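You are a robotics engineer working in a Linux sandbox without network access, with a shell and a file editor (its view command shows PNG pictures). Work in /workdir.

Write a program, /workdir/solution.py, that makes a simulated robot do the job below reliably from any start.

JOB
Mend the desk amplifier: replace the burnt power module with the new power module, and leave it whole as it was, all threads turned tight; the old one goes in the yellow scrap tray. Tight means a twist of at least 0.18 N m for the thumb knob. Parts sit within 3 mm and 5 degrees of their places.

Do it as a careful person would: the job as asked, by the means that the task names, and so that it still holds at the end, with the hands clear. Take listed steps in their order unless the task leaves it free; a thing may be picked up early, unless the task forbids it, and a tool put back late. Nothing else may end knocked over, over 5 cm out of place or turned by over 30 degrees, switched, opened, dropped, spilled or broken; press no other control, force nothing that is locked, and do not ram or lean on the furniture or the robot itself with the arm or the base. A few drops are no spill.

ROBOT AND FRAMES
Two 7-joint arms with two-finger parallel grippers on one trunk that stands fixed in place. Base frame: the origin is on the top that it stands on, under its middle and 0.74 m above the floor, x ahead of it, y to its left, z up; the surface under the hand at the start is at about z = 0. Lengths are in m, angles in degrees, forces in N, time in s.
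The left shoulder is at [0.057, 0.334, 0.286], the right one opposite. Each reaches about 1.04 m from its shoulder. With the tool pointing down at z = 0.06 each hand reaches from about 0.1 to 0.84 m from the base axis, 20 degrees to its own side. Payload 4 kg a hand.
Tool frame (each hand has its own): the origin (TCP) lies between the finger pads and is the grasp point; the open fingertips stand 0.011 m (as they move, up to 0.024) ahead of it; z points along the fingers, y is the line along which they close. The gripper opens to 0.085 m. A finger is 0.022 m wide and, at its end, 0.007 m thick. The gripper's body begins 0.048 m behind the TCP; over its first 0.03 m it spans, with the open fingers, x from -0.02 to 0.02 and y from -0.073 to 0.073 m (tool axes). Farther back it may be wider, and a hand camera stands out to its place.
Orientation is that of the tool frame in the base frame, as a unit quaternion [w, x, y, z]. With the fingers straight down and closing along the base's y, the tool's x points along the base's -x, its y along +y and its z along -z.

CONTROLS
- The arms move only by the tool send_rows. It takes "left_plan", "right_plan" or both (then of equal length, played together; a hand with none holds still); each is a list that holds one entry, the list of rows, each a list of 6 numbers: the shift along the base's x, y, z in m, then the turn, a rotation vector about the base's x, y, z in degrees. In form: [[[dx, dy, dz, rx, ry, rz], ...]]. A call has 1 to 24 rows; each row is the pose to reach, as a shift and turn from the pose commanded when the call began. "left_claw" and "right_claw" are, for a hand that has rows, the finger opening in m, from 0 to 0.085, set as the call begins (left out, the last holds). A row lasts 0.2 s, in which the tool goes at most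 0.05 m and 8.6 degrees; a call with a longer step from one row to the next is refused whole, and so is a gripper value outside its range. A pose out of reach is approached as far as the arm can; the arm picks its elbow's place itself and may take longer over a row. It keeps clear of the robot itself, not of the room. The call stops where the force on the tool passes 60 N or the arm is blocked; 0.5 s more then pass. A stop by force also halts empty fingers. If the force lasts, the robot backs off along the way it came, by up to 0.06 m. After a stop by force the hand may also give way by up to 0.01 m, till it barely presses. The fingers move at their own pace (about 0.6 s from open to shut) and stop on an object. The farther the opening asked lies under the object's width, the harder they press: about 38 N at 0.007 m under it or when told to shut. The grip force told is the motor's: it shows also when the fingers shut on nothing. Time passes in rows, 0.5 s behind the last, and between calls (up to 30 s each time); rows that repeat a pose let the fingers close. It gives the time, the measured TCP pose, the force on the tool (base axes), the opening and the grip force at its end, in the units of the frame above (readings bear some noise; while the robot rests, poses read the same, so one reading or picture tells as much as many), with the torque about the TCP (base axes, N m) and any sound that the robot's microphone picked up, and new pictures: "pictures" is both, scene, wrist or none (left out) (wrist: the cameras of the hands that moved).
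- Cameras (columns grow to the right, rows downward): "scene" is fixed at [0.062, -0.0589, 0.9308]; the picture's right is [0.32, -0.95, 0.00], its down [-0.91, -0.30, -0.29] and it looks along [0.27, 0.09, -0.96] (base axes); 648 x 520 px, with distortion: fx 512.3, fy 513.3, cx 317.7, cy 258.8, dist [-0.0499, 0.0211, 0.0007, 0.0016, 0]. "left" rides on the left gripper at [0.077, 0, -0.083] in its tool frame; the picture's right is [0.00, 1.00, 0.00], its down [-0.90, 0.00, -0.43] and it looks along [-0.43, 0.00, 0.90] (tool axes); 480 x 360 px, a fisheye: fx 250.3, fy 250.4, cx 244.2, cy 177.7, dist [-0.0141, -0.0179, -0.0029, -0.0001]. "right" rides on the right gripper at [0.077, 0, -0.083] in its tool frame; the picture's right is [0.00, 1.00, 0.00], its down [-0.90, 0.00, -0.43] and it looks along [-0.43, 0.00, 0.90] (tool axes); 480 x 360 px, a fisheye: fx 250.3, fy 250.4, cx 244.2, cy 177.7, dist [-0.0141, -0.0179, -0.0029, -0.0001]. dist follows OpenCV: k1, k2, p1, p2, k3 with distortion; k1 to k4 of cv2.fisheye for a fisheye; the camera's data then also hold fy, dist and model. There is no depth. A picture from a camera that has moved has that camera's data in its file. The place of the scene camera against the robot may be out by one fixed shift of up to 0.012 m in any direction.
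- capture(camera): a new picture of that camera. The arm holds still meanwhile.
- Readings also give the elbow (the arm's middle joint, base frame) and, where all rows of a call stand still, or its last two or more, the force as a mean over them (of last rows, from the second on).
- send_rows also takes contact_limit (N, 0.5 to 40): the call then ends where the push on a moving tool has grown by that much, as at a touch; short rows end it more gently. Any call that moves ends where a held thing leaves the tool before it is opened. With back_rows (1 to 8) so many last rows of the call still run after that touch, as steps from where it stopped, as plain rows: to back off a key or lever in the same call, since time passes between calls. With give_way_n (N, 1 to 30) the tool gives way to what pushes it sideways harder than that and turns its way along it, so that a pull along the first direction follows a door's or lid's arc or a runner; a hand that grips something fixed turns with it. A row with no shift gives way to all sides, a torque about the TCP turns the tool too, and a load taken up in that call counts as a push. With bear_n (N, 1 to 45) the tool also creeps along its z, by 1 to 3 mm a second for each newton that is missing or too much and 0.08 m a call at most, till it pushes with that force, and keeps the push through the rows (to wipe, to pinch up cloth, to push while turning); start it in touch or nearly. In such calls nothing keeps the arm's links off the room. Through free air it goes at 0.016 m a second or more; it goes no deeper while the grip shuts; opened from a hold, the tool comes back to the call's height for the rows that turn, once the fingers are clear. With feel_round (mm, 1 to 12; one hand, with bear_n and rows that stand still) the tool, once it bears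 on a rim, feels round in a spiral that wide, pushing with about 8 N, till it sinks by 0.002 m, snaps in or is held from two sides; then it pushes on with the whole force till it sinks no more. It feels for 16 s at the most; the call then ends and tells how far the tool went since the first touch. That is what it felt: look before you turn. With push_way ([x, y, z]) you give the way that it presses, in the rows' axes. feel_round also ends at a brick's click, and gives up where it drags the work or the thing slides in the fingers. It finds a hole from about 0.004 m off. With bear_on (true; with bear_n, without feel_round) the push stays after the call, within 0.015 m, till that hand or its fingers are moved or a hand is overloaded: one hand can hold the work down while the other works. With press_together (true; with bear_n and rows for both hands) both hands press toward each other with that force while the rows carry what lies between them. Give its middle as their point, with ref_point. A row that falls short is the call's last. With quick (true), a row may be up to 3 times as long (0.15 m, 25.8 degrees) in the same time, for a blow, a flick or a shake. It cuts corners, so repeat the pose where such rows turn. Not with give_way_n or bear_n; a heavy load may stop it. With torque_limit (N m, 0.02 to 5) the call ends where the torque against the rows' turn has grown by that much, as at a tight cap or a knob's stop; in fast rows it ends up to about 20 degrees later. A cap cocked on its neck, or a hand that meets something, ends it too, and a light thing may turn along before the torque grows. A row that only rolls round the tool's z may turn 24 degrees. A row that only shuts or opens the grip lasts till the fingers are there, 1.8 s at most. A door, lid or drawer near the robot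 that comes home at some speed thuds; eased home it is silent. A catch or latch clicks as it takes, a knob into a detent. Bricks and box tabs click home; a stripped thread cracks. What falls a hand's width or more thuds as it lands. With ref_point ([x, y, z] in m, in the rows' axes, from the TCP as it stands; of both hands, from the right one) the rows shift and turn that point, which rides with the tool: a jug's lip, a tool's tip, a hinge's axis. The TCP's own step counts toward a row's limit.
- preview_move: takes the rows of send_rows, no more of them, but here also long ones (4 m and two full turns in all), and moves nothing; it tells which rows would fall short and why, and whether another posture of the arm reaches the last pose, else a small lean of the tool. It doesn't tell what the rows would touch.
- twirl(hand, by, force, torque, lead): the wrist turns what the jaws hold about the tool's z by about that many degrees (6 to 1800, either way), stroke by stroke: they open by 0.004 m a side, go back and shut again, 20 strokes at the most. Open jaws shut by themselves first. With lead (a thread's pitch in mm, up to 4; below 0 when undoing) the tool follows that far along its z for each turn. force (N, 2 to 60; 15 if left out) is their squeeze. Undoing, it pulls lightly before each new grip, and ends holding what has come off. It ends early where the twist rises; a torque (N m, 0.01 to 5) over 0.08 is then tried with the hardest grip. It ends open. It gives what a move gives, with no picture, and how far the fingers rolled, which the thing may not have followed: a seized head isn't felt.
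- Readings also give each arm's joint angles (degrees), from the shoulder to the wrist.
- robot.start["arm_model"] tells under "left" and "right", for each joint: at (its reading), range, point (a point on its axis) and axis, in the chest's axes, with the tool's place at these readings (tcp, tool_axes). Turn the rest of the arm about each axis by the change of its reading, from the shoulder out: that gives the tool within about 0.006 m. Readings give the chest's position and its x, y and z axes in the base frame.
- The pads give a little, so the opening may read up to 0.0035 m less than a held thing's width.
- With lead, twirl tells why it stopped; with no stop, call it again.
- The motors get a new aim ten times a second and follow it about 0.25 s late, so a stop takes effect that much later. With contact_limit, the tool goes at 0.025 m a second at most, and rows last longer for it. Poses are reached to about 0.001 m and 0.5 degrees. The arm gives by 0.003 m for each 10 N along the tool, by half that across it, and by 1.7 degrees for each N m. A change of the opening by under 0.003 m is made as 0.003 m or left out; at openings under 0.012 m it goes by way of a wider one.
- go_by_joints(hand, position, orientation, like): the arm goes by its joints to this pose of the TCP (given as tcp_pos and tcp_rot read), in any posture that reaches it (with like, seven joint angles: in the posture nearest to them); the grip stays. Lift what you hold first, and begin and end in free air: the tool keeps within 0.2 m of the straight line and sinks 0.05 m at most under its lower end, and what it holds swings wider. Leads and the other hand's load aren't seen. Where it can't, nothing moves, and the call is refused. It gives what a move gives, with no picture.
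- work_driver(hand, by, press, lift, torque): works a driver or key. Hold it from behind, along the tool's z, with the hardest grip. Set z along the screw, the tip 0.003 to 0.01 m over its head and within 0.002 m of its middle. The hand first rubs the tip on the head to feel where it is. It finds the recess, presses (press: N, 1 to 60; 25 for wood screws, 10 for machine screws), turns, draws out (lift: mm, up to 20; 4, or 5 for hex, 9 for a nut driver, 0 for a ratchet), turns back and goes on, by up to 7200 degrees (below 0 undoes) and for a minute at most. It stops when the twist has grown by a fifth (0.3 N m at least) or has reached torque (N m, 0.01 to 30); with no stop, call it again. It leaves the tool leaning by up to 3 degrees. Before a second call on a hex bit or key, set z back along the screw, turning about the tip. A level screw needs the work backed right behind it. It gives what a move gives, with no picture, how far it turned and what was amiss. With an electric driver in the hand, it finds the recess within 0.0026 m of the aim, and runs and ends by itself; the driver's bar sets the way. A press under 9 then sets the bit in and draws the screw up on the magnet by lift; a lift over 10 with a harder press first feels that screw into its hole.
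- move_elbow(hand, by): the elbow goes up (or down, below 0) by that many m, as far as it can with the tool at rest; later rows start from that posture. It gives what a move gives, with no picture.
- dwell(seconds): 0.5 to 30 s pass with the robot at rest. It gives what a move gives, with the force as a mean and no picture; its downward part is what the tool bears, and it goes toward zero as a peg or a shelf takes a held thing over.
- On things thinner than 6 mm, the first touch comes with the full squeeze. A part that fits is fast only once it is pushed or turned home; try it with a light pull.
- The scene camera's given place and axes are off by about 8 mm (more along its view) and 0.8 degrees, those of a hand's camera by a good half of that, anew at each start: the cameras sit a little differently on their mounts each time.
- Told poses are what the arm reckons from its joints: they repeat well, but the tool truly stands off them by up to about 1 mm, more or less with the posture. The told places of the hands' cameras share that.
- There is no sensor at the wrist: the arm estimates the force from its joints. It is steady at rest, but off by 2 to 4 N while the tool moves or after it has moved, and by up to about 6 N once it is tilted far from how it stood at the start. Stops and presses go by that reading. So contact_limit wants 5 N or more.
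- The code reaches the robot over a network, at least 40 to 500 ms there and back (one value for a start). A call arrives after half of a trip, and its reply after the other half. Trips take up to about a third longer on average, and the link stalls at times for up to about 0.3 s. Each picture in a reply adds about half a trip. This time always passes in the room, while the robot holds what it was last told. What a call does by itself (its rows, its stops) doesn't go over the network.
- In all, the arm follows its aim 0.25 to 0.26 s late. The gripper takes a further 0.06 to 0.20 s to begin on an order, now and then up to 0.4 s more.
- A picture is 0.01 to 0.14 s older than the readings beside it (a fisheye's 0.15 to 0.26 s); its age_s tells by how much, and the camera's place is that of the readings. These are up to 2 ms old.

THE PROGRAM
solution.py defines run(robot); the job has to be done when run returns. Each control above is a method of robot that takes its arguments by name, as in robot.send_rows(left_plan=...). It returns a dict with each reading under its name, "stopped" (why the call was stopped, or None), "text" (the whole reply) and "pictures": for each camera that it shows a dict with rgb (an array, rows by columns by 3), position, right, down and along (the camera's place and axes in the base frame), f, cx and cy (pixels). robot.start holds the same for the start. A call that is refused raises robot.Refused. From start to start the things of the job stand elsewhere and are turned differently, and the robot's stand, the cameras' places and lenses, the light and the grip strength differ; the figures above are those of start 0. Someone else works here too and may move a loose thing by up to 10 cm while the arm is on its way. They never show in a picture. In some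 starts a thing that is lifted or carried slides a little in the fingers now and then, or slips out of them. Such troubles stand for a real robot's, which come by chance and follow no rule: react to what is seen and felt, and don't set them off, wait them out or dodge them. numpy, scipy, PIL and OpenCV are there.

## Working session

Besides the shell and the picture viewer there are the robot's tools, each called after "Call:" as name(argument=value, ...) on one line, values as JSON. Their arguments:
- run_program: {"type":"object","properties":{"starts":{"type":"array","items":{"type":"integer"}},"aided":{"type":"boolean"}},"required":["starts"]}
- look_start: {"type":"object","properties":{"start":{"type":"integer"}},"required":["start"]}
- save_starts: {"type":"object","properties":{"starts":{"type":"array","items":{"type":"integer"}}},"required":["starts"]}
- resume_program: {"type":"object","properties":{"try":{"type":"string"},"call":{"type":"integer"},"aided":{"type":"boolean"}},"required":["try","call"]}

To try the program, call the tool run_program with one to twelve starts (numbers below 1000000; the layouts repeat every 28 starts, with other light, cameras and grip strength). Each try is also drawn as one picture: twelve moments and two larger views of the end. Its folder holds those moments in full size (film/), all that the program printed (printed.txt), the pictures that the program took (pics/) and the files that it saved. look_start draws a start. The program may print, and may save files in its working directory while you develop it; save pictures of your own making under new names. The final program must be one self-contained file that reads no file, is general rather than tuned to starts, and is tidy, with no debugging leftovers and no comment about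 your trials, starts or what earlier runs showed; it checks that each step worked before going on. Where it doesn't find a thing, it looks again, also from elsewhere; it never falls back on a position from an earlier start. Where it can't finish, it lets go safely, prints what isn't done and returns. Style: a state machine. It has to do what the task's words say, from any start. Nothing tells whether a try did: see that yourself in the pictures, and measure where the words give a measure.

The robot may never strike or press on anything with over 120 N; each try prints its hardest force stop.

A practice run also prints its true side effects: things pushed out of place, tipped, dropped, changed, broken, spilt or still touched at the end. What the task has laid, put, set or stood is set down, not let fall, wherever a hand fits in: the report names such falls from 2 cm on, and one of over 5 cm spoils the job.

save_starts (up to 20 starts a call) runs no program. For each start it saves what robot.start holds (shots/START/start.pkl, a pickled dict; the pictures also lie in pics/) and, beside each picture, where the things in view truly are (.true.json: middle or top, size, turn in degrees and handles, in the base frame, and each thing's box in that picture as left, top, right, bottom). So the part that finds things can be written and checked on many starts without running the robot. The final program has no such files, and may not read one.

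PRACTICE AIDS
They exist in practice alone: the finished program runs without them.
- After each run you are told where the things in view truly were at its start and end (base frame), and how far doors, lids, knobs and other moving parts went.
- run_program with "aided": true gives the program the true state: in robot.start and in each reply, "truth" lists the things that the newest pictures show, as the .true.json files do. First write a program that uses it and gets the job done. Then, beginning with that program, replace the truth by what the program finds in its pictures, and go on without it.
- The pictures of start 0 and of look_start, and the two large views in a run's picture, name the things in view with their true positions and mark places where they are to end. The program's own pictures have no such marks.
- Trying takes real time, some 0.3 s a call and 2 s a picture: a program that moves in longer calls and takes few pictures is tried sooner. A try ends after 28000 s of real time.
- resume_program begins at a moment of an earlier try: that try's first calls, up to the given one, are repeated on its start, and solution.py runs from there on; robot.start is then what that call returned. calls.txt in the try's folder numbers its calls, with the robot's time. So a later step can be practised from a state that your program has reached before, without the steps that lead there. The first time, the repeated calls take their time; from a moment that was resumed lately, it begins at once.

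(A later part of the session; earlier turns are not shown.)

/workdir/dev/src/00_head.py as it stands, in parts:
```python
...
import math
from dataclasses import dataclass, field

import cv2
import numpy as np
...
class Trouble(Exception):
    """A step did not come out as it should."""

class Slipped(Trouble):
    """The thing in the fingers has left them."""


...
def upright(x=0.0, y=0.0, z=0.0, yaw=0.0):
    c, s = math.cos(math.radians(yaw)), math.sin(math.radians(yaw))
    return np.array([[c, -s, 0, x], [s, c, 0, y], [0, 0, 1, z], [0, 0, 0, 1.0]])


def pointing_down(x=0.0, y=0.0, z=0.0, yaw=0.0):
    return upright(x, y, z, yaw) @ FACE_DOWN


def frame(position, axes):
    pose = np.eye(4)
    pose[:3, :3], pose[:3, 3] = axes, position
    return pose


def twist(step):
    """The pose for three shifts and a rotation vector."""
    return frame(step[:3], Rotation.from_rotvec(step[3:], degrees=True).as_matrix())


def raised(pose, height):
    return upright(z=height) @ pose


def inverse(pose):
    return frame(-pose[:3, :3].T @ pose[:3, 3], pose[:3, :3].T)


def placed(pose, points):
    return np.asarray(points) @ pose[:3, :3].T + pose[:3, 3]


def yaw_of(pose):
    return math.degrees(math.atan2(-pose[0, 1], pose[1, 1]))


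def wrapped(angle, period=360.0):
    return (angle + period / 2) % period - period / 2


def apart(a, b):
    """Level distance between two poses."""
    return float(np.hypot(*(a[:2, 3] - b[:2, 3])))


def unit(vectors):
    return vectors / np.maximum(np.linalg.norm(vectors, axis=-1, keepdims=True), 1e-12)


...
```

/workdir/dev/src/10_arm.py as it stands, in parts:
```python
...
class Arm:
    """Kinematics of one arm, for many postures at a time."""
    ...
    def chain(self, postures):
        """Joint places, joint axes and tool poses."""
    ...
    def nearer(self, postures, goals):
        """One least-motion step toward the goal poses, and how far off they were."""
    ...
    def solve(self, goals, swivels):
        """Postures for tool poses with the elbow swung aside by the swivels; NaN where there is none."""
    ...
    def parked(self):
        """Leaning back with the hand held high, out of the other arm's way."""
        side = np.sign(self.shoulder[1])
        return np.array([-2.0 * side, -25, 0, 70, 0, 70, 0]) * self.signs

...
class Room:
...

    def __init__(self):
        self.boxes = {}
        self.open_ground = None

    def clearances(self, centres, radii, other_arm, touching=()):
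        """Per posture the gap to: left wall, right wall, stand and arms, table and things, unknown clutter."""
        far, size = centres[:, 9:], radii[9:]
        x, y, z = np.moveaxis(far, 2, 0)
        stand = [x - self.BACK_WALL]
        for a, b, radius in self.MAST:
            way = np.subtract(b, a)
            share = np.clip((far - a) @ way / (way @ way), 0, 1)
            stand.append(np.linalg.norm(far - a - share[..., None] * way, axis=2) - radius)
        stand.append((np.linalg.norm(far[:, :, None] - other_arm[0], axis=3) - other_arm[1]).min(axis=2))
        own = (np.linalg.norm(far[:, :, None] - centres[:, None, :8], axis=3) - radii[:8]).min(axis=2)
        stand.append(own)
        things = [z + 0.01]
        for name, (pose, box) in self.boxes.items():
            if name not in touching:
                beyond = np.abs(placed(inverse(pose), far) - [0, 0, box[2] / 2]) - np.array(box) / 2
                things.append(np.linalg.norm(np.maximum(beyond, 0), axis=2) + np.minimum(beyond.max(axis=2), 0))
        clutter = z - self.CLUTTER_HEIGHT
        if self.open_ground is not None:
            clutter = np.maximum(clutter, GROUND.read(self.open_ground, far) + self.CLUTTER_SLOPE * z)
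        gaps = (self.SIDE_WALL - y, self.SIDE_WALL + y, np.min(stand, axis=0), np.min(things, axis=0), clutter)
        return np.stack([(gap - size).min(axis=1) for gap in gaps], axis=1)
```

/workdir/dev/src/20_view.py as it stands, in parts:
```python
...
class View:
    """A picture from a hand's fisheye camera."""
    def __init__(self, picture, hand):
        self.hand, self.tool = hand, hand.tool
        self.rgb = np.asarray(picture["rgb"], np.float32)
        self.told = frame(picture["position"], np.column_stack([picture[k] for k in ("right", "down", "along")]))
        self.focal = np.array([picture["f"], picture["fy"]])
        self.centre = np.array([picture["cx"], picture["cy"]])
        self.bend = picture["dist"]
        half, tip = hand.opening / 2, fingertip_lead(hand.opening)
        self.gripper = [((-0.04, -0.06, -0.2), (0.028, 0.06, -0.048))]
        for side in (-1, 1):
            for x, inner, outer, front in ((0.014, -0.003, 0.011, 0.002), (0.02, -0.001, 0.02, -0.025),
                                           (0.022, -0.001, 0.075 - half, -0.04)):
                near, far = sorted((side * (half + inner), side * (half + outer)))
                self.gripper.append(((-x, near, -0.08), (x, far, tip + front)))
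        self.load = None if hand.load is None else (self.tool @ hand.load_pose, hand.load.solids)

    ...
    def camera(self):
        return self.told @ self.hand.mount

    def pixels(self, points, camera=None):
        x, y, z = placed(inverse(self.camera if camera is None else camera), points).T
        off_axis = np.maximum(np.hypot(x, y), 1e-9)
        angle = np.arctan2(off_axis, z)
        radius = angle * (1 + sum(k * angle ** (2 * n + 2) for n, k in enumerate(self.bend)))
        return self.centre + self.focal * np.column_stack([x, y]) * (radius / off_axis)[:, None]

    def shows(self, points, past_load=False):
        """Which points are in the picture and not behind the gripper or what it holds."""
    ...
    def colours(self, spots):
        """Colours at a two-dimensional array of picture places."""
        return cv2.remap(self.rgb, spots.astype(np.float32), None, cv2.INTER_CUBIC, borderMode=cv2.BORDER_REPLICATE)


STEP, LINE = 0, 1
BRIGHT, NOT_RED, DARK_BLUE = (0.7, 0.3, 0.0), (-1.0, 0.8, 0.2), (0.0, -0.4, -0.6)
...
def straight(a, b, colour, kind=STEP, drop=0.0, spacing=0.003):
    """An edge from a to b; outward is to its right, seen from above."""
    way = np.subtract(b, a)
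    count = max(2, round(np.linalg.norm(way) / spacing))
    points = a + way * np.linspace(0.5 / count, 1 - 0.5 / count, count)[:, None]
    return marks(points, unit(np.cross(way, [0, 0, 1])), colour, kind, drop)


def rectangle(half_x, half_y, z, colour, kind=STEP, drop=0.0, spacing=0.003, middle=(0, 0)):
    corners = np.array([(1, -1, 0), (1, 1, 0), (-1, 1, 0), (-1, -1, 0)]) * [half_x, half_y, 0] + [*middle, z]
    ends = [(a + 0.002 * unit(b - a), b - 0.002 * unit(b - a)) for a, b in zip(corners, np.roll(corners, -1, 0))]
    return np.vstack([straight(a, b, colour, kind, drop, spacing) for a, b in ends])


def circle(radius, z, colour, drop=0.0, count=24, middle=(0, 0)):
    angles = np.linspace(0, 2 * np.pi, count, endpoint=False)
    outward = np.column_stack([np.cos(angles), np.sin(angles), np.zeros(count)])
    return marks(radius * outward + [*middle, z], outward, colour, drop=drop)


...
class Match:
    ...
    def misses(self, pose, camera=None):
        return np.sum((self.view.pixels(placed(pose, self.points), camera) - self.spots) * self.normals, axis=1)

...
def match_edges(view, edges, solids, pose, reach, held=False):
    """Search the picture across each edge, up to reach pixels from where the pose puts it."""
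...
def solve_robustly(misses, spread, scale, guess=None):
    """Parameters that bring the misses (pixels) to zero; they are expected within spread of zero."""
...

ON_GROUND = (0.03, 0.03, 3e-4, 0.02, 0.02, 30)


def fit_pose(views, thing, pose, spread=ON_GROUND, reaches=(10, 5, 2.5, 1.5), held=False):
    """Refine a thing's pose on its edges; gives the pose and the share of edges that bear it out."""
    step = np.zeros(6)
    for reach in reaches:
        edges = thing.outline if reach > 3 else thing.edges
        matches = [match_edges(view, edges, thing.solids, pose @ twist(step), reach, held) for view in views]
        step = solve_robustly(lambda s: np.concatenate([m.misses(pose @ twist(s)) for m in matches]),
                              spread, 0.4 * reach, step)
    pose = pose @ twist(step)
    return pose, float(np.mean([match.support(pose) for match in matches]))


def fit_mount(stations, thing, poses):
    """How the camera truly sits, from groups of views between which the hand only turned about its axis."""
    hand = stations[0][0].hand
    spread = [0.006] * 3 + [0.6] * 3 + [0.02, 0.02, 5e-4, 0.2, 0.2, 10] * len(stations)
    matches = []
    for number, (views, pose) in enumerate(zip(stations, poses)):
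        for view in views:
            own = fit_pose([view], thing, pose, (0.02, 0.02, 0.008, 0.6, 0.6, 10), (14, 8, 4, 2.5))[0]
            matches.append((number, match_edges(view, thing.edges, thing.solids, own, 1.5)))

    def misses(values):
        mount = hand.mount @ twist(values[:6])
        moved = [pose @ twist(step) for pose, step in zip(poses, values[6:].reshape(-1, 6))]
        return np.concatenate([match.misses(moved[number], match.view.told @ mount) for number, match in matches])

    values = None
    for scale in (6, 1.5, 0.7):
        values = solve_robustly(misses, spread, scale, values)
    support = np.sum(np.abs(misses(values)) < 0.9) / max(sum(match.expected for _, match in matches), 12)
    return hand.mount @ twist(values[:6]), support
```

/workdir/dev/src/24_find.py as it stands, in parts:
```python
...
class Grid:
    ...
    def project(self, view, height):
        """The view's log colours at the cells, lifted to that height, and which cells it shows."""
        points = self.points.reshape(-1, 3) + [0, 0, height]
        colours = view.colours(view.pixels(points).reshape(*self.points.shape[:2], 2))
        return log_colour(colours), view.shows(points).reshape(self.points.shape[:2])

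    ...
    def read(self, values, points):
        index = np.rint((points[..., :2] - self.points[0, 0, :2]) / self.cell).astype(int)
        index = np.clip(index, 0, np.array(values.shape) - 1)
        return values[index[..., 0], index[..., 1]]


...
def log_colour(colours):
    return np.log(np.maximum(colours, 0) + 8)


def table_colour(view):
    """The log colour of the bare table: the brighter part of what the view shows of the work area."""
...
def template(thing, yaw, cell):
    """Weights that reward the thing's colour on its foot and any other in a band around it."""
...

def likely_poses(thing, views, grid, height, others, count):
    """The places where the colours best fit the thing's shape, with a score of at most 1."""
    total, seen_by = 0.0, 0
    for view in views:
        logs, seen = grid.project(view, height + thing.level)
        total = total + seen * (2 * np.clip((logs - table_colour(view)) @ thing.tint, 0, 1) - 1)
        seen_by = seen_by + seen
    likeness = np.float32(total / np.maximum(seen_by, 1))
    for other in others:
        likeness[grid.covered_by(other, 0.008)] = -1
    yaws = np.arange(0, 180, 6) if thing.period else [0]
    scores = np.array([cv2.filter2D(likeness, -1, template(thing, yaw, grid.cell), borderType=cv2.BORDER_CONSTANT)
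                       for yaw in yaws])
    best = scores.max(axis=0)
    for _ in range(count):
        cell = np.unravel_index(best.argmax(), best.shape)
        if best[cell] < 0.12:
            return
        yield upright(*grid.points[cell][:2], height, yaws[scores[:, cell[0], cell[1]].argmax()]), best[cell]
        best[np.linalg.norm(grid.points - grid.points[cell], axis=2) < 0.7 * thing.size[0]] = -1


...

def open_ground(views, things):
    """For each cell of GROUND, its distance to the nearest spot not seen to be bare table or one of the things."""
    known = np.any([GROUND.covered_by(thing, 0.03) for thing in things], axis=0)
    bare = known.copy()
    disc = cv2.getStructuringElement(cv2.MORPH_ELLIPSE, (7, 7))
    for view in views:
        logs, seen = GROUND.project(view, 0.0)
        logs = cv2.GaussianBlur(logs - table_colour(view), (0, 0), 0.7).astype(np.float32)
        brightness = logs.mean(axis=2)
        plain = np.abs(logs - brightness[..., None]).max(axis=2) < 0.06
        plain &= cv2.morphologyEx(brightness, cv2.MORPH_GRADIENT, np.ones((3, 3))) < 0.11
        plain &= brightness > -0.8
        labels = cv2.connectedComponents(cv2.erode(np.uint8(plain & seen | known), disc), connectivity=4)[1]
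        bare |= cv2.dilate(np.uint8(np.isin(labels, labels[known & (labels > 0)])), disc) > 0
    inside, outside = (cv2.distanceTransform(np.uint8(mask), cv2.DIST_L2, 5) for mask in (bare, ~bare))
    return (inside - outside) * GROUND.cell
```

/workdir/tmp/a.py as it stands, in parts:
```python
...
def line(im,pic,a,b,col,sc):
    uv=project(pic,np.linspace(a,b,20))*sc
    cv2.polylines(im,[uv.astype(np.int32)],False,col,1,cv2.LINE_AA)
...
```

```bash
cd /workdir && python3 - <<'E'
import re
def sub(f,a,b,n=1):
    s=open(f).read(); assert a in s,(f,a); open(f,'w').write(s.replace(a,b) if n==0 else s.replace(a,b,n))
f='dev/src/00_head.py'
sub(f,'from dataclasses import dataclass, field\n','from dataclasses import dataclass, field\nfrom enum import Enum\n')
sub(f,'''class Slipped(Trouble):
    """The thing in the fingers has left them."""
''','''class Moved(Trouble):
    """A thing was found away from where the hand was heading."""
''')
sub(f,'''def unit(vectors):''','''def turned_apart(a, b):
    return abs(wrapped(yaw_of(a) - yaw_of(b)))


def levelled(pose, height):
    return upright(*pose[:2, 3], height, yaw_of(pose))


def unit(vectors):''')
f='dev/src/10_arm.py'
sub(f,'''    def __init__(self):
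        self.boxes = {}
        self.open_ground = None
''','''    def __init__(self, things):
        self.things = things
        self.open_ground = None

    def standing(self, but=()):
        """The things whose own place on the table is known."""
        left_out = [thing.base for thing in but]
        return [thing for thing in self.things if thing.carrier is None and not thing.lost and thing not in left_out]
''')
sub(f,'''        for name, (pose, box) in self.boxes.items():
            if name not in touching:
                beyond = np.abs(placed(inverse(pose), far) - [0, 0, box[2] / 2]) - np.array(box) / 2
                things.append(np.linalg.norm(np.maximum(beyond, 0), axis=2) + np.minimum(beyond.max(axis=2), 0))
''','''        for thing in self.standing(touching):
            half = np.array(thing.size) / 2
            beyond = np.abs(placed(inverse(thing.pose), far) - [0, 0, half[2]]) - half
            things.append(np.linalg.norm(np.maximum(beyond, 0), axis=2) + np.minimum(beyond.max(axis=2), 0))
''')
f='dev/src/20_view.py'
sub(f,'self.hand, self.tool = hand, hand.tool','self.hand, self.tool = hand, hand.pose')
sub(f,'(self.tool @ hand.load_pose, hand.load.solids)','(hand.load.pose, hand.load.body)')
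sub(f,'''ON_GROUND = (0.03, 0.03, 3e-4, 0.02, 0.02, 30)
''','''ON_GROUND = (0.03, 0.03, 3e-4, 0.02, 0.02, 30)
ROUGHLY_ON_GROUND = (0.03, 0.03, 0.008, 0.6, 0.6, 30)
''')
sub(f,'own = fit_pose([view], thing, pose, (0.02, 0.02, 0.008, 0.6, 0.6, 10), (14, 8, 4, 2.5))[0]','own = fit_pose(view, thing, pose, ROUGHLY_ON_GROUND, (14, 8, 4, 2.5))[0]')
sub(f,'''def fit_pose(views, thing, pose, spread=ON_GROUND, reaches=(10, 5, 2.5, 1.5), held=False):''','''def fit_pose(view, thing, pose, spread=ON_GROUND, reaches=(10, 5, 2.5, 1.5), held=False):''')
sub(f,'''        matches = [match_edges(view, edges, thing.solids, pose @ twist(step), reach, held) for view in views]
        step = solve_robustly(lambda s: np.concatenate([m.misses(pose @ twist(s)) for m in matches]),
                              spread, 0.4 * reach, step)
    pose = pose @ twist(step)
    return pose, float(np.mean([match.support(pose) for match in matches]))
''','''        match = match_edges(view, edges, thing.solids, pose @ twist(step), reach, held)
        step = solve_robustly(lambda trial: match.misses(pose @ twist(trial)), spread, 0.4 * reach, step)
    return pose @ twist(step), match.support(pose @ twist(step))
''')
E
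cat > dev/src/22_things.py <<'E'
# ---------------------------------------------------------------- the things

@dataclass(eq=False)
class Grip:
    """The tool's pose in a thing's own frame, and the finger opening before and in the hold."""
    pose: np.ndarray
    opening: float
    width: float

    def leaning(self):
        """The same hold with the hand leant either way, for cramped places."""
        return [Grip(self.pose @ twist([0, 0, 0, 0, lean, 0]), self.opening, self.width) for lean in (-14, 14)]


@dataclass(eq=False)
class Thing:
    """What a thing looks like, how it is held, and where it is."""
    name: str
    size: tuple                 # of the box that the arms keep out of
    tint: tuple                 # mix of log colours that is 0 on the table and 1 or more on the thing
    level: float                # height at which that colour shows
    outline: np.ndarray
    details: np.ndarray = field(default_factory=lambda: np.zeros((0, 11)))
    solids: tuple = ()          # boxes that can hide its own edges
    body: tuple = ()            # boxes that hide what lies behind it
    period: float = 180         # the least turn after which it looks the same; 0 if it is round
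    badge: tuple = None         # a tint and points that bear it, to tell one end from the other
    grips: list = ()            # holds that serve for fitting it
    spare_grips: list = ()      # holds that only serve for shifting it
    carrier: object = None      # the thing or hand that it moves with
    offset: np.ndarray = None   # its pose on the carrier, or else in the base frame
    lost: bool = True

    @property
    def edges(self):
        return np.vstack([self.outline, self.details])

    @property
    def pose(self):
        return self.offset if self.carrier is None else self.carrier.pose @ self.offset

    @property
    def base(self):
        return self.carrier if isinstance(self.carrier, Thing) else self

    def put(self, offset, carrier=None):
        self.offset, self.carrier, self.lost = offset, carrier, False

    def seen_at(self, pose):
        """Take over a measured pose, with the turn nearest to the former one among those that look alike."""
        if self.offset is not None and self.period < 360:
            turn = wrapped(yaw_of(self.pose) - yaw_of(pose))
            pose = pose @ upright(yaw=self.period * round(turn / self.period) if self.period else turn)
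        self.lost = False
        self.base.put(pose if self.carrier is None else pose @ inverse(self.offset))

    def footprint(self):
        """Points spread over its foot."""
        x, y = (np.linspace(-side / 2, side / 2, 2 + int(side / 0.015)) for side in self.size[:2])
        return np.stack(np.meshgrid(x, y, [0.0]), axis=-1).reshape(-1, 3)

    def balls(self, pose):
        """Balls along the rim of its foot."""
        half = np.array(self.size[:2]) / 2 - 0.005
        rim = rectangle(*half, 0.005, BRIGHT, spacing=0.03)[:, :3]
        corners = np.array([(1, 1, 0), (1, -1, 0), (-1, 1, 0), (-1, -1, 0)]) * [*half, 0] + [0, 0, 0.005]
        centres = placed(pose, np.vstack([rim, corners]))
        return np.column_stack([centres, np.full(len(centres), 0.005)])


YELLOW = (0.0, 1.4, -1.4)
LID_SEAT = upright(z=0.042)
KNOB_SEAT = upright(z=0.068)
THREAD_START = upright(z=0.0735)
MODULE_SEAT = upright(x=0.040, z=0.007)
TRAY_FLOOR = 0.004


def make_case():
    windings = [(x, y, 0.03) for x in (-0.056, -0.048, -0.04) for y in (-0.016, 0.016)]
    return Thing("amplifier", (0.15, 0.135, 0.082), (-1.6, 1.2, -0.3), 0.045,
                 rectangle(0.0722, 0.0522, 0.0495, (1.0, 0.0, 0.0)),
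                 period=360, badge=(YELLOW, np.array(windings)))


def make_lid():
    vents = [straight((side * 0.038, y, 0.0116), (side * 0.064, y, 0.0116), DARK_BLUE, LINE, spacing=0.006)
             for side in (-1, 1) for y in np.linspace(-0.036, 0.036, 10)]
    ridge = ((-0.026, -0.045, 0.011), (0.026, 0.045, 0.026))
    grips = [Grip(pointing_down(z=0.0355, yaw=yaw), 0.075, 0.052) for yaw in (90, -90)]
    return Thing("lid", (0.15, 0.11, 0.026), (-2.3, -0.3, 1.7), 0.013,
                 rectangle(0.075, 0.055, 0.011, BRIGHT, drop=0.003), np.vstack(vents),
                 solids=(ridge,), body=(ridge, ((-0.078, -0.058, 0.0), (0.078, 0.058, 0.012))),
                 grips=grips, spare_grips=[spare for grip in grips for spare in grip.leaning()])


def make_knob():
    grips = [Grip(pointing_down(z=0.0245, yaw=yaw), 0.05, 0.0272) for yaw in range(0, 360, 45)]
    return Thing("thumb knob", (0.028, 0.028, 0.014), (-0.2, -0.2, -0.2), 0.011,
                 circle(0.0137, 0.014, BRIGHT, drop=0.014, count=36), circle(0.003, 0.014, BRIGHT, count=14),
                 body=(((-0.016, -0.016, 0.0), (0.016, 0.016, 0.015)),), period=0,
                 grips=grips, spare_grips=[spare for grip in grips for spare in grip.leaning()])


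def make_module(name):
    fins = [straight((x, -0.017, 0.035), (x, 0.009, 0.035), BRIGHT, LINE, spacing=0.004)
            for x in np.linspace(-0.0142, 0.0142, 7)]
    capacitors = [circle(0.0035, 0.021, np.negative(BRIGHT), count=10, middle=(x, 0.019)) for x in (-0.011, 0.011)]
    heat_sink = ((-0.015, -0.017, 0.0106), (0.015, 0.009, 0.0345))
    grips = [Grip(pointing_down(y=-0.004, z=0.046, yaw=yaw), 0.046, 0.0258) for yaw in (0, 180)]
    crosswise = [Grip(pointing_down(y=-0.004, z=0.046, yaw=yaw), 0.048, 0.030) for yaw in (90, -90)]
    return Thing(name, (0.042, 0.054, 0.035), (4.0, -5.0, 1.0), 0.011,
                 rectangle(0.0208, 0.0268, 0.0106, NOT_RED, drop=0.0016), np.vstack(fins + capacitors),
                 solids=(heat_sink,), body=(heat_sink, ((-0.023, -0.029, 0.0), (0.023, 0.029, 0.012))), period=360,
                 grips=grips, spare_grips=crosswise + [spare for grip in grips + crosswise for spare in grip.leaning()])


def make_tray():
    return Thing("scrap tray", (0.12, 0.10, 0.04), YELLOW, 0.02,
                 rectangle(0.06, 0.05, 0.024, (-0.3, -0.5, 1.0), drop=0.006))


E
python3 - <<'E'
def sub(f,a,b,n=1):
    s=open(f).read(); assert a in s,(f,a); open(f,'w').write(s.replace(a,b) if n==0 else s.replace(a,b,n))
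f='/workdir/dev/src/24_find.py'
s=open(f).read()
a=s.index('def likely_poses'); b=s.index('def open_ground')
s=s[:a]+'''def likely_poses(thing, views, grid, height, barred, count=4):
    """The places where the colours best fit the thing's shape, each with a score of at most 1."""
    total, seen_by = 0.0, 0
    for view in views:
        logs, seen = grid.project(view, height + thing.level)
        total = total + seen * (2 * np.clip((logs - table_colour(view)) @ thing.tint, 0, 1) - 1)
        seen_by = seen_by + seen
    likeness = np.float32(total / np.maximum(seen_by, 1))
    yaws = np.arange(0, 180, 6) if thing.period else [0]
    scores = np.array([cv2.filter2D(likeness, -1, template(thing, yaw, grid.cell), borderType=cv2.BORDER_CONSTANT)
                       for yaw in yaws])
    best = np.where(barred, -1, scores.max(axis=0))
    for _ in range(count):
        cell = np.unravel_index(best.argmax(), best.shape)
        if best[cell] < 0.12:
            return
        yield upright(*grid.points[cell][:2], height, yaws[scores[:, cell[0], cell[1]].argmax()]), best[cell]
        best[np.linalg.norm(grid.points - grid.points[cell], axis=2) < 0.7 * thing.size[0]] = -1


def badge_score(thing, view, pose):
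    if thing.badge is None:
        return 0.0
    tint, points = thing.badge[0], placed(pose, thing.badge[1])
    logs = log_colour(view.colours(view.pixels(points)[None])[0]) - table_colour(view)
    return float(np.mean(np.clip(logs @ tint, 0, 1) * view.shows(points)))


def fit_either_way(thing, view, guess, turns=(0,)):
    """The best fit near the guess: tried with these turns, and end for end if the thing's ends differ."""
    if thing.period == 360:
        turns = [turn + half for half in (0, 180) for turn in turns]
    spread = ON_GROUND if view.hand.calibrated else ROUGHLY_ON_GROUND
    fits = [fit_pose(view, thing, guess @ upright(yaw=turn), spread) for turn in turns]
    pose, support = max(fits, key=lambda fit: fit[1] + 0.3 * badge_score(thing, view, fit[0]))
    return levelled(pose, guess[2, 3]), support


def find(thing, views, grid, height, barred=False):
    """The pose at which these views show the thing standing at that height, and the share of edges for it."""
    best, best_merit = (None, 0.0), 0.0
    turns = (0, -20, 20, 90) if thing.period and thing.size[0] < 0.06 else (0,)
    for guess, score in likely_poses(thing, views, grid, height, barred):
        shares = [view.shows(placed(guess, thing.outline[:, :3])).mean() for view in views]
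        for index in np.argsort(shares)[::-1][:4]:
            if shares[index] > 0.45:
                pose, support = fit_either_way(thing, views[index], guess, turns)
                merit = score + support * math.sqrt(shares[index])
                if apart(pose, guess) < 0.025 and support > 0.55 and merit > best_merit:
                    best, best_merit = (pose, support), merit
    return best


IN_FINGERS = (0.002, 0.002, 0.003, 0.5, 0.5, 0.5)


def fit_load(view, thing):
    """The pose of a held thing, which may have slid down the fingers, and the share of edges for it."""
    closing = np.abs(thing.offset[1, :3])
    spread = np.array(IN_FINGERS)
    spread[:3] *= 1 - 0.85 * closing
    spread[3:] *= 1 + 3 * closing
    fits = [fit_pose(view, thing, raised(thing.pose, -slide), spread, (3, 2, 1.5), held=True)
            for slide in (0, -0.002, 0.002, 0.004, 0.006, 0.008)]
    return max(fits, key=lambda fit: fit[1] - 10 * np.linalg.norm(fit[0][:3, 3] - thing.pose[:3, 3]))


'''+s[b:]
open(f,'w').write(s)
E
cat > dev/src/30_body.py <<'E'
# ---------------------------------------------------------------- moving

class Link:
    """The robot and its latest reply."""

    def __init__(self, robot):
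        self.robot, self.reply = robot, robot.start

    def call(self, control, **arguments):
        try:
            self.reply = getattr(self.robot, control)(**arguments)
        except self.robot.Refused as refusal:
            raise Refusal(f"{control} was refused: {refusal}") from None
        return self.reply


@dataclass
class Stance:
    """How well an arm can work somewhere, and the posture to begin from."""
    merit: float = -np.inf
    gap: float = -np.inf
    posture: np.ndarray = None

    @property
    def usable(self):
        return self.gap > 0.006


class Hand:
    """One arm with its gripper and camera."""

    MARGIN = np.array([0.02, 0.02, 0.02, 0.015, 0.015])
    SWIVELS = np.arange(-60.0, 61.0, 10.0)

    def __init__(self, link, room, name):
        self.link, self.room, self.name = link, room, name
        self.arm = Arm(link.reply, name)
        self.other = None
        self.mount = np.eye(4)
        self.calibrated = False
        self.held_width = 0.0

    def reading(self, what):
        return self.link.reply[f"{self.name}_{what}"]

    @property
    def pose(self):
        w, x, y, z = self.reading("tcp_rot")
        return frame(self.reading("tcp_pos"), Rotation.from_quat([x, y, z, w]).as_matrix())

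    @property
    def posture(self):
        return np.array(self.reading("joint angles"))

    @property
    def parked_posture(self):
        return np.append(self.arm.parked()[:6], self.posture[6])

    @property
    def opening(self):
        return self.reading("gripper_width")

    @property
    def load(self):
        return next((thing for thing in self.room.things if thing.carrier is self), None)

    # Planning

    def gaps(self, postures, other_posture, touching=(), opening=None, load=None):
        """Clearances of this arm in these postures, with what it holds or would hold."""
        if load is None and self.load is not None:
            load = self.load.balls(self.load.offset)
        centres, radii = self.arm.balls(postures, self.opening if opening is None else opening, load)
        others, sizes = self.other.arm.balls(other_posture, self.other.opening)
        return self.room.clearances(centres, radii, (others[0], sizes), touching)

    def _best_of(self, courses, **circumstances):
        """The best of several courses of postures, given as an array: stage, course, joint."""
        courses = np.array(courses)
        steady = np.all(np.abs(np.diff(courses, axis=0, prepend=courses[:1])) < 100, axis=(0, 2))
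        courses = courses[:, steady & (self.arm.slack(courses).min(axis=0) > 0)]
        if not courses.size:
            return Stance()
        gaps = np.array([self.gaps(stage, self.other.parked_posture, **circumstances) for stage in courses]).min(axis=0)
        least = gaps[:, :4].min(axis=1)
        slack = np.minimum(4 * self.arm.slack(courses), 165 - np.abs(courses[..., ::2]).max(axis=2)).min(axis=0)
        merit = np.minimum(gaps, 0.04).sum(axis=1) + 3 * np.minimum(least - 0.012, 0)
        merit += 2e-3 * np.minimum(slack - 20, 0) - 1e-4 * np.abs(courses[..., 2]).mean(axis=0)
        best = merit.argmax()
        return Stance(merit[best], least[best], courses[0, best])

    def stance(self, goals, **circumstances):
        """How best to hold the elbow while the tool goes through these poses."""
        return self._best_of([self.arm.solve(goal, self.SWIVELS) for goal in goals], **circumstances)

    def twirl_stance(self, spot, rise, way, **circumstances):
        """How to begin above a spot so that the elbow stays clear through the half-turn strokes of a twirl."""
        stages = []
        for pose in (raised(spot, rise), spot):
            stages.append(self.arm.solve(pose, self.SWIVELS))
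            stages[-1][:, 6] = -75 * way * self.arm.signs[6]
        stages = [stage[~np.isnan(stages).any(axis=(0, 2))] for stage in stages]
        if not stages[0].size:
            return Stance()
        for _ in range(9):
            goals = self.arm.chain(stages[-1])[2] @ upright(yaw=20 * way)
            stages.append(self.arm.nearer(self.arm.nearer(stages[-1], goals)[0], goals)[0])
        return self._best_of(stages, **circumstances)

    def _detours(self, a, b, count=150):
        """Postures to go by: the tool pointing down between the two ends and, with empty fingers, any."""
        chance = np.random.default_rng(0)
        share = chance.uniform(0, 1, (count, 1))
        between = a + share * (b - a)
        ends = self.arm.chain([a, b])[2][:, :3, 3]
        spots = ends[0] + share * (ends[1] - ends[0]) + chance.normal(0, 0.06, (count, 3))
        spots[:, 2] = ends[:, 2].min() + chance.uniform(0, 0.25 if self.load is None else 0.1, count)
        vias = self.arm.solve(np.array([pointing_down(*spot) for spot in spots]), chance.normal(0, 25, count))
        vias[:, 6] = between[:, 6]
        if self.load is None:
            vias = np.vstack([vias, between + chance.normal(0, 25, (count, 7))])
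        vias = vias[self.arm.slack(vias) > 2]
        return vias[np.argsort(np.linalg.norm(vias - a, axis=1) + np.linalg.norm(vias - b, axis=1))]

    def plan(self, goal):
        """Postures that lead to the goal posture, nowhere much tighter than at the two ends."""
        def gaps(postures):
            return self.gaps(postures, self.other.posture)

        def free(a, b):
            return bool(np.all(gaps(np.linspace(a, b, 2 + int(np.abs(b - a).max() / 3))) >= needed))

        here = self.posture
        for leeway in (0.003, 0.008):
            needed = np.minimum(self.MARGIN, gaps(np.array([here, goal])).min(axis=0)) - leeway
            if free(here, goal):
                return [goal]
            vias = self._detours(here, goal)
            firsts, lasts = [], []
            for via in vias[np.all(gaps(vias) >= needed, axis=1)][:80]:
                first, last = free(here, via), free(via, goal)
                if first and last:
                    return [via, goal]
                firsts += [via] * first
                lasts += [via] * last
            for first in firsts[:8]:
                for last in lasts[:8]:
                    if free(first, last):
                        return [first, last, goal]
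        raise Trouble(f"the {self.name} arm has no free way")

    # Acting

    def travel(self, goal):
        """Go to a posture by the joints, once the other arm is out of the way."""
        self.other.park()
        self._follow(self.plan(goal))

    def park(self):
        if np.abs(self.posture - self.parked_posture).max() > 8:
            self._follow(self.plan(self.parked_posture))

    def _follow(self, postures):
        for posture in postures:
            self._leg(self.posture, posture)

    def _leg(self, a, b, halvings=0):
        """One straight move of the joints, split where the tool would stray far from its own straight line."""
        tools = self.arm.chain(np.linspace(a, b, 11))[2]
        path = tools[:, :3, 3]
        stray = np.linalg.norm(path - np.linspace(path[0], path[-1], 11), axis=1).max()
        sag = min(path[0, 2], path[-1, 2]) - path[:, 2].min()
        if (stray < 0.13 and sag < 0.03) or halvings == 3:
            x, y, z, w = Rotation.from_matrix(tools[-1, :3, :3]).as_quat()
            try:
                reply = self.link.call("go_by_joints", hand=self.name, position=path[-1].tolist(),
                                       orientation=[w, x, y, z], like=b.tolist())
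            except Refusal:
                if halvings == 3:
                    raise
            else:
                self.check_load()
                if reply["stopped"]:
                    raise Trouble(f"the {self.name} arm stopped on its way: {reply['stopped']}")
                return
        self._leg(a, (a + b) / 2, halvings + 1)
        self._leg((a + b) / 2, b, halvings + 1)

    def rows(self, rows, **options):
        reply = self.link.call("send_rows", **{f"{self.name}_plan": [np.asarray(rows, float).tolist()]}, **options)
        self.check_load()
        return reply

    def glide(self, goal, step=0.015, **options):
        """Move the tool in a straight line, by about that step for each row."""
        here = self.pose
        turn = Rotation.from_matrix(goal[:3, :3] @ here[:3, :3].T).as_rotvec(degrees=True)
        shift = goal[:3, 3] - here[:3, 3]
        count = int(np.clip(math.ceil(max(np.linalg.norm(shift) / step, np.linalg.norm(turn) / 5)), 1, 24))
        return self.rows(np.linspace(0, [*shift, *turn], count + 1)[1:], **options)

    def reach(self, goal, tolerance=0.002):
        """Glide through free air, correcting until the tool is there."""
        for _ in range(3):
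            reply = self.glide(goal)
            miss = np.linalg.norm(self.pose[:3, 3] - goal[:3, 3])
            if reply["stopped"] or miss > 0.01:
                raise Trouble(f"the {self.name} hand fell short: {reply['stopped'] or 'out of reach'}")
            if miss < tolerance and turned_apart(self.pose, goal) < 400 * tolerance:
                return

    def lower(self, goal, force, step=0.001):
        """Go down toward the goal until the push has grown by that force; True if it did."""
        return bool(self.glide(goal, step, contact_limit=force)["stopped"])

    def rise(self, height, step=0.01):
        """Go straight up to that height of the TCP."""
        if self.pose[2, 3] < height - 0.002:
            self.glide(raised(self.pose, height - self.pose[2, 3]), step)

    def set_fingers(self, opening):
        if abs(opening - self.opening) > 0.003:
            self.rows(np.zeros((1, 6)), **{f"{self.name}_claw": opening})

    def hold(self, thing, pose):
        """Note that the fingers hold this thing, which now has that pose."""
        thing.put(inverse(self.pose) @ pose, self)
        self.held_width = self.opening

    def let_go(self, offset, carrier=None):
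        """Open the fingers on the load, which stays with that offset on that carrier."""
        self.load.put(offset, carrier)
        self.set_fingers(self.held_width + 0.018)

    def check_load(self):
        thing = self.load
        if thing is not None and self.opening < self.held_width - 0.005:
            thing.put(levelled(thing.pose, 0.0))
            thing.lost = True
            raise Trouble(f"the {thing.name} slipped out of the fingers")

    def look(self):
        return View(self.link.robot.capture(camera=self.name)["pictures"][self.name], self)


E
python3 - <<'E'
f='/workdir/dev/src/00_head.py'
s=open(f).read()
s=s.replace('''class Moved(Trouble):''','''class Refusal(Trouble):
    """The robot would not carry out a call."""


class Moved(Trouble):''')
open(f,'w').write(s)
E
grep -n "def goj\|claw" dev/lib0.py | head; grep -h "claw" runs/0{06,07,09,14}_start0/solution.py | cut -c1-170 | sort | uniq | head -20
```

```text
49:        if 'claw' in kw: kw[h + '_claw'] = kw.pop('claw')
51:    def claw(s, h, w, n=4):
52:        return s.note(s.r.send_rows(**{h + '_plan': [[[0]*6]*n], h + '_claw': w}), 'claw')
            goj(b,K,h,c+A@loc,down(y)) if loc[2]>0.12 else b.move(h,c+A@loc,down(y),claw=0.046); b.snap(h)
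        b.claw(h,0.015); b.show(h); b.snap(h); T(b,'burnt power module','amplifier case')
        b.claw(h,0.015); b.show(h); b.snap(h,'module'); T(b,'new power module')
        b.claw(h,0.015); b.snap(h,'knob'); b.show(h)
        b.claw(h,0.03); b.show(h); b.snap(h)
        b.claw(h,0.05); b.move(h,c+[0,0,0.14],down(102))
        b.move(h,[0.21,-0.174,0.085],down(-38),claw=0.046); b.snap(h,'module')
        b.move(h,[0.247,0.004,0.11],down(12),claw=0.075); b.snap(h)
        b.move(h,[0.426,-0.215,0.06],down(102),claw=0.05); b.snap(h,'knob')
        if 'claw' in kw: kw[h + '_claw'] = kw.pop('claw')
        return s.note(s.r.send_rows(**{h + '_plan': [[[0]*6]*n], h + '_claw': w}), 'claw')
    def claw(s, h, w, n=4):
```

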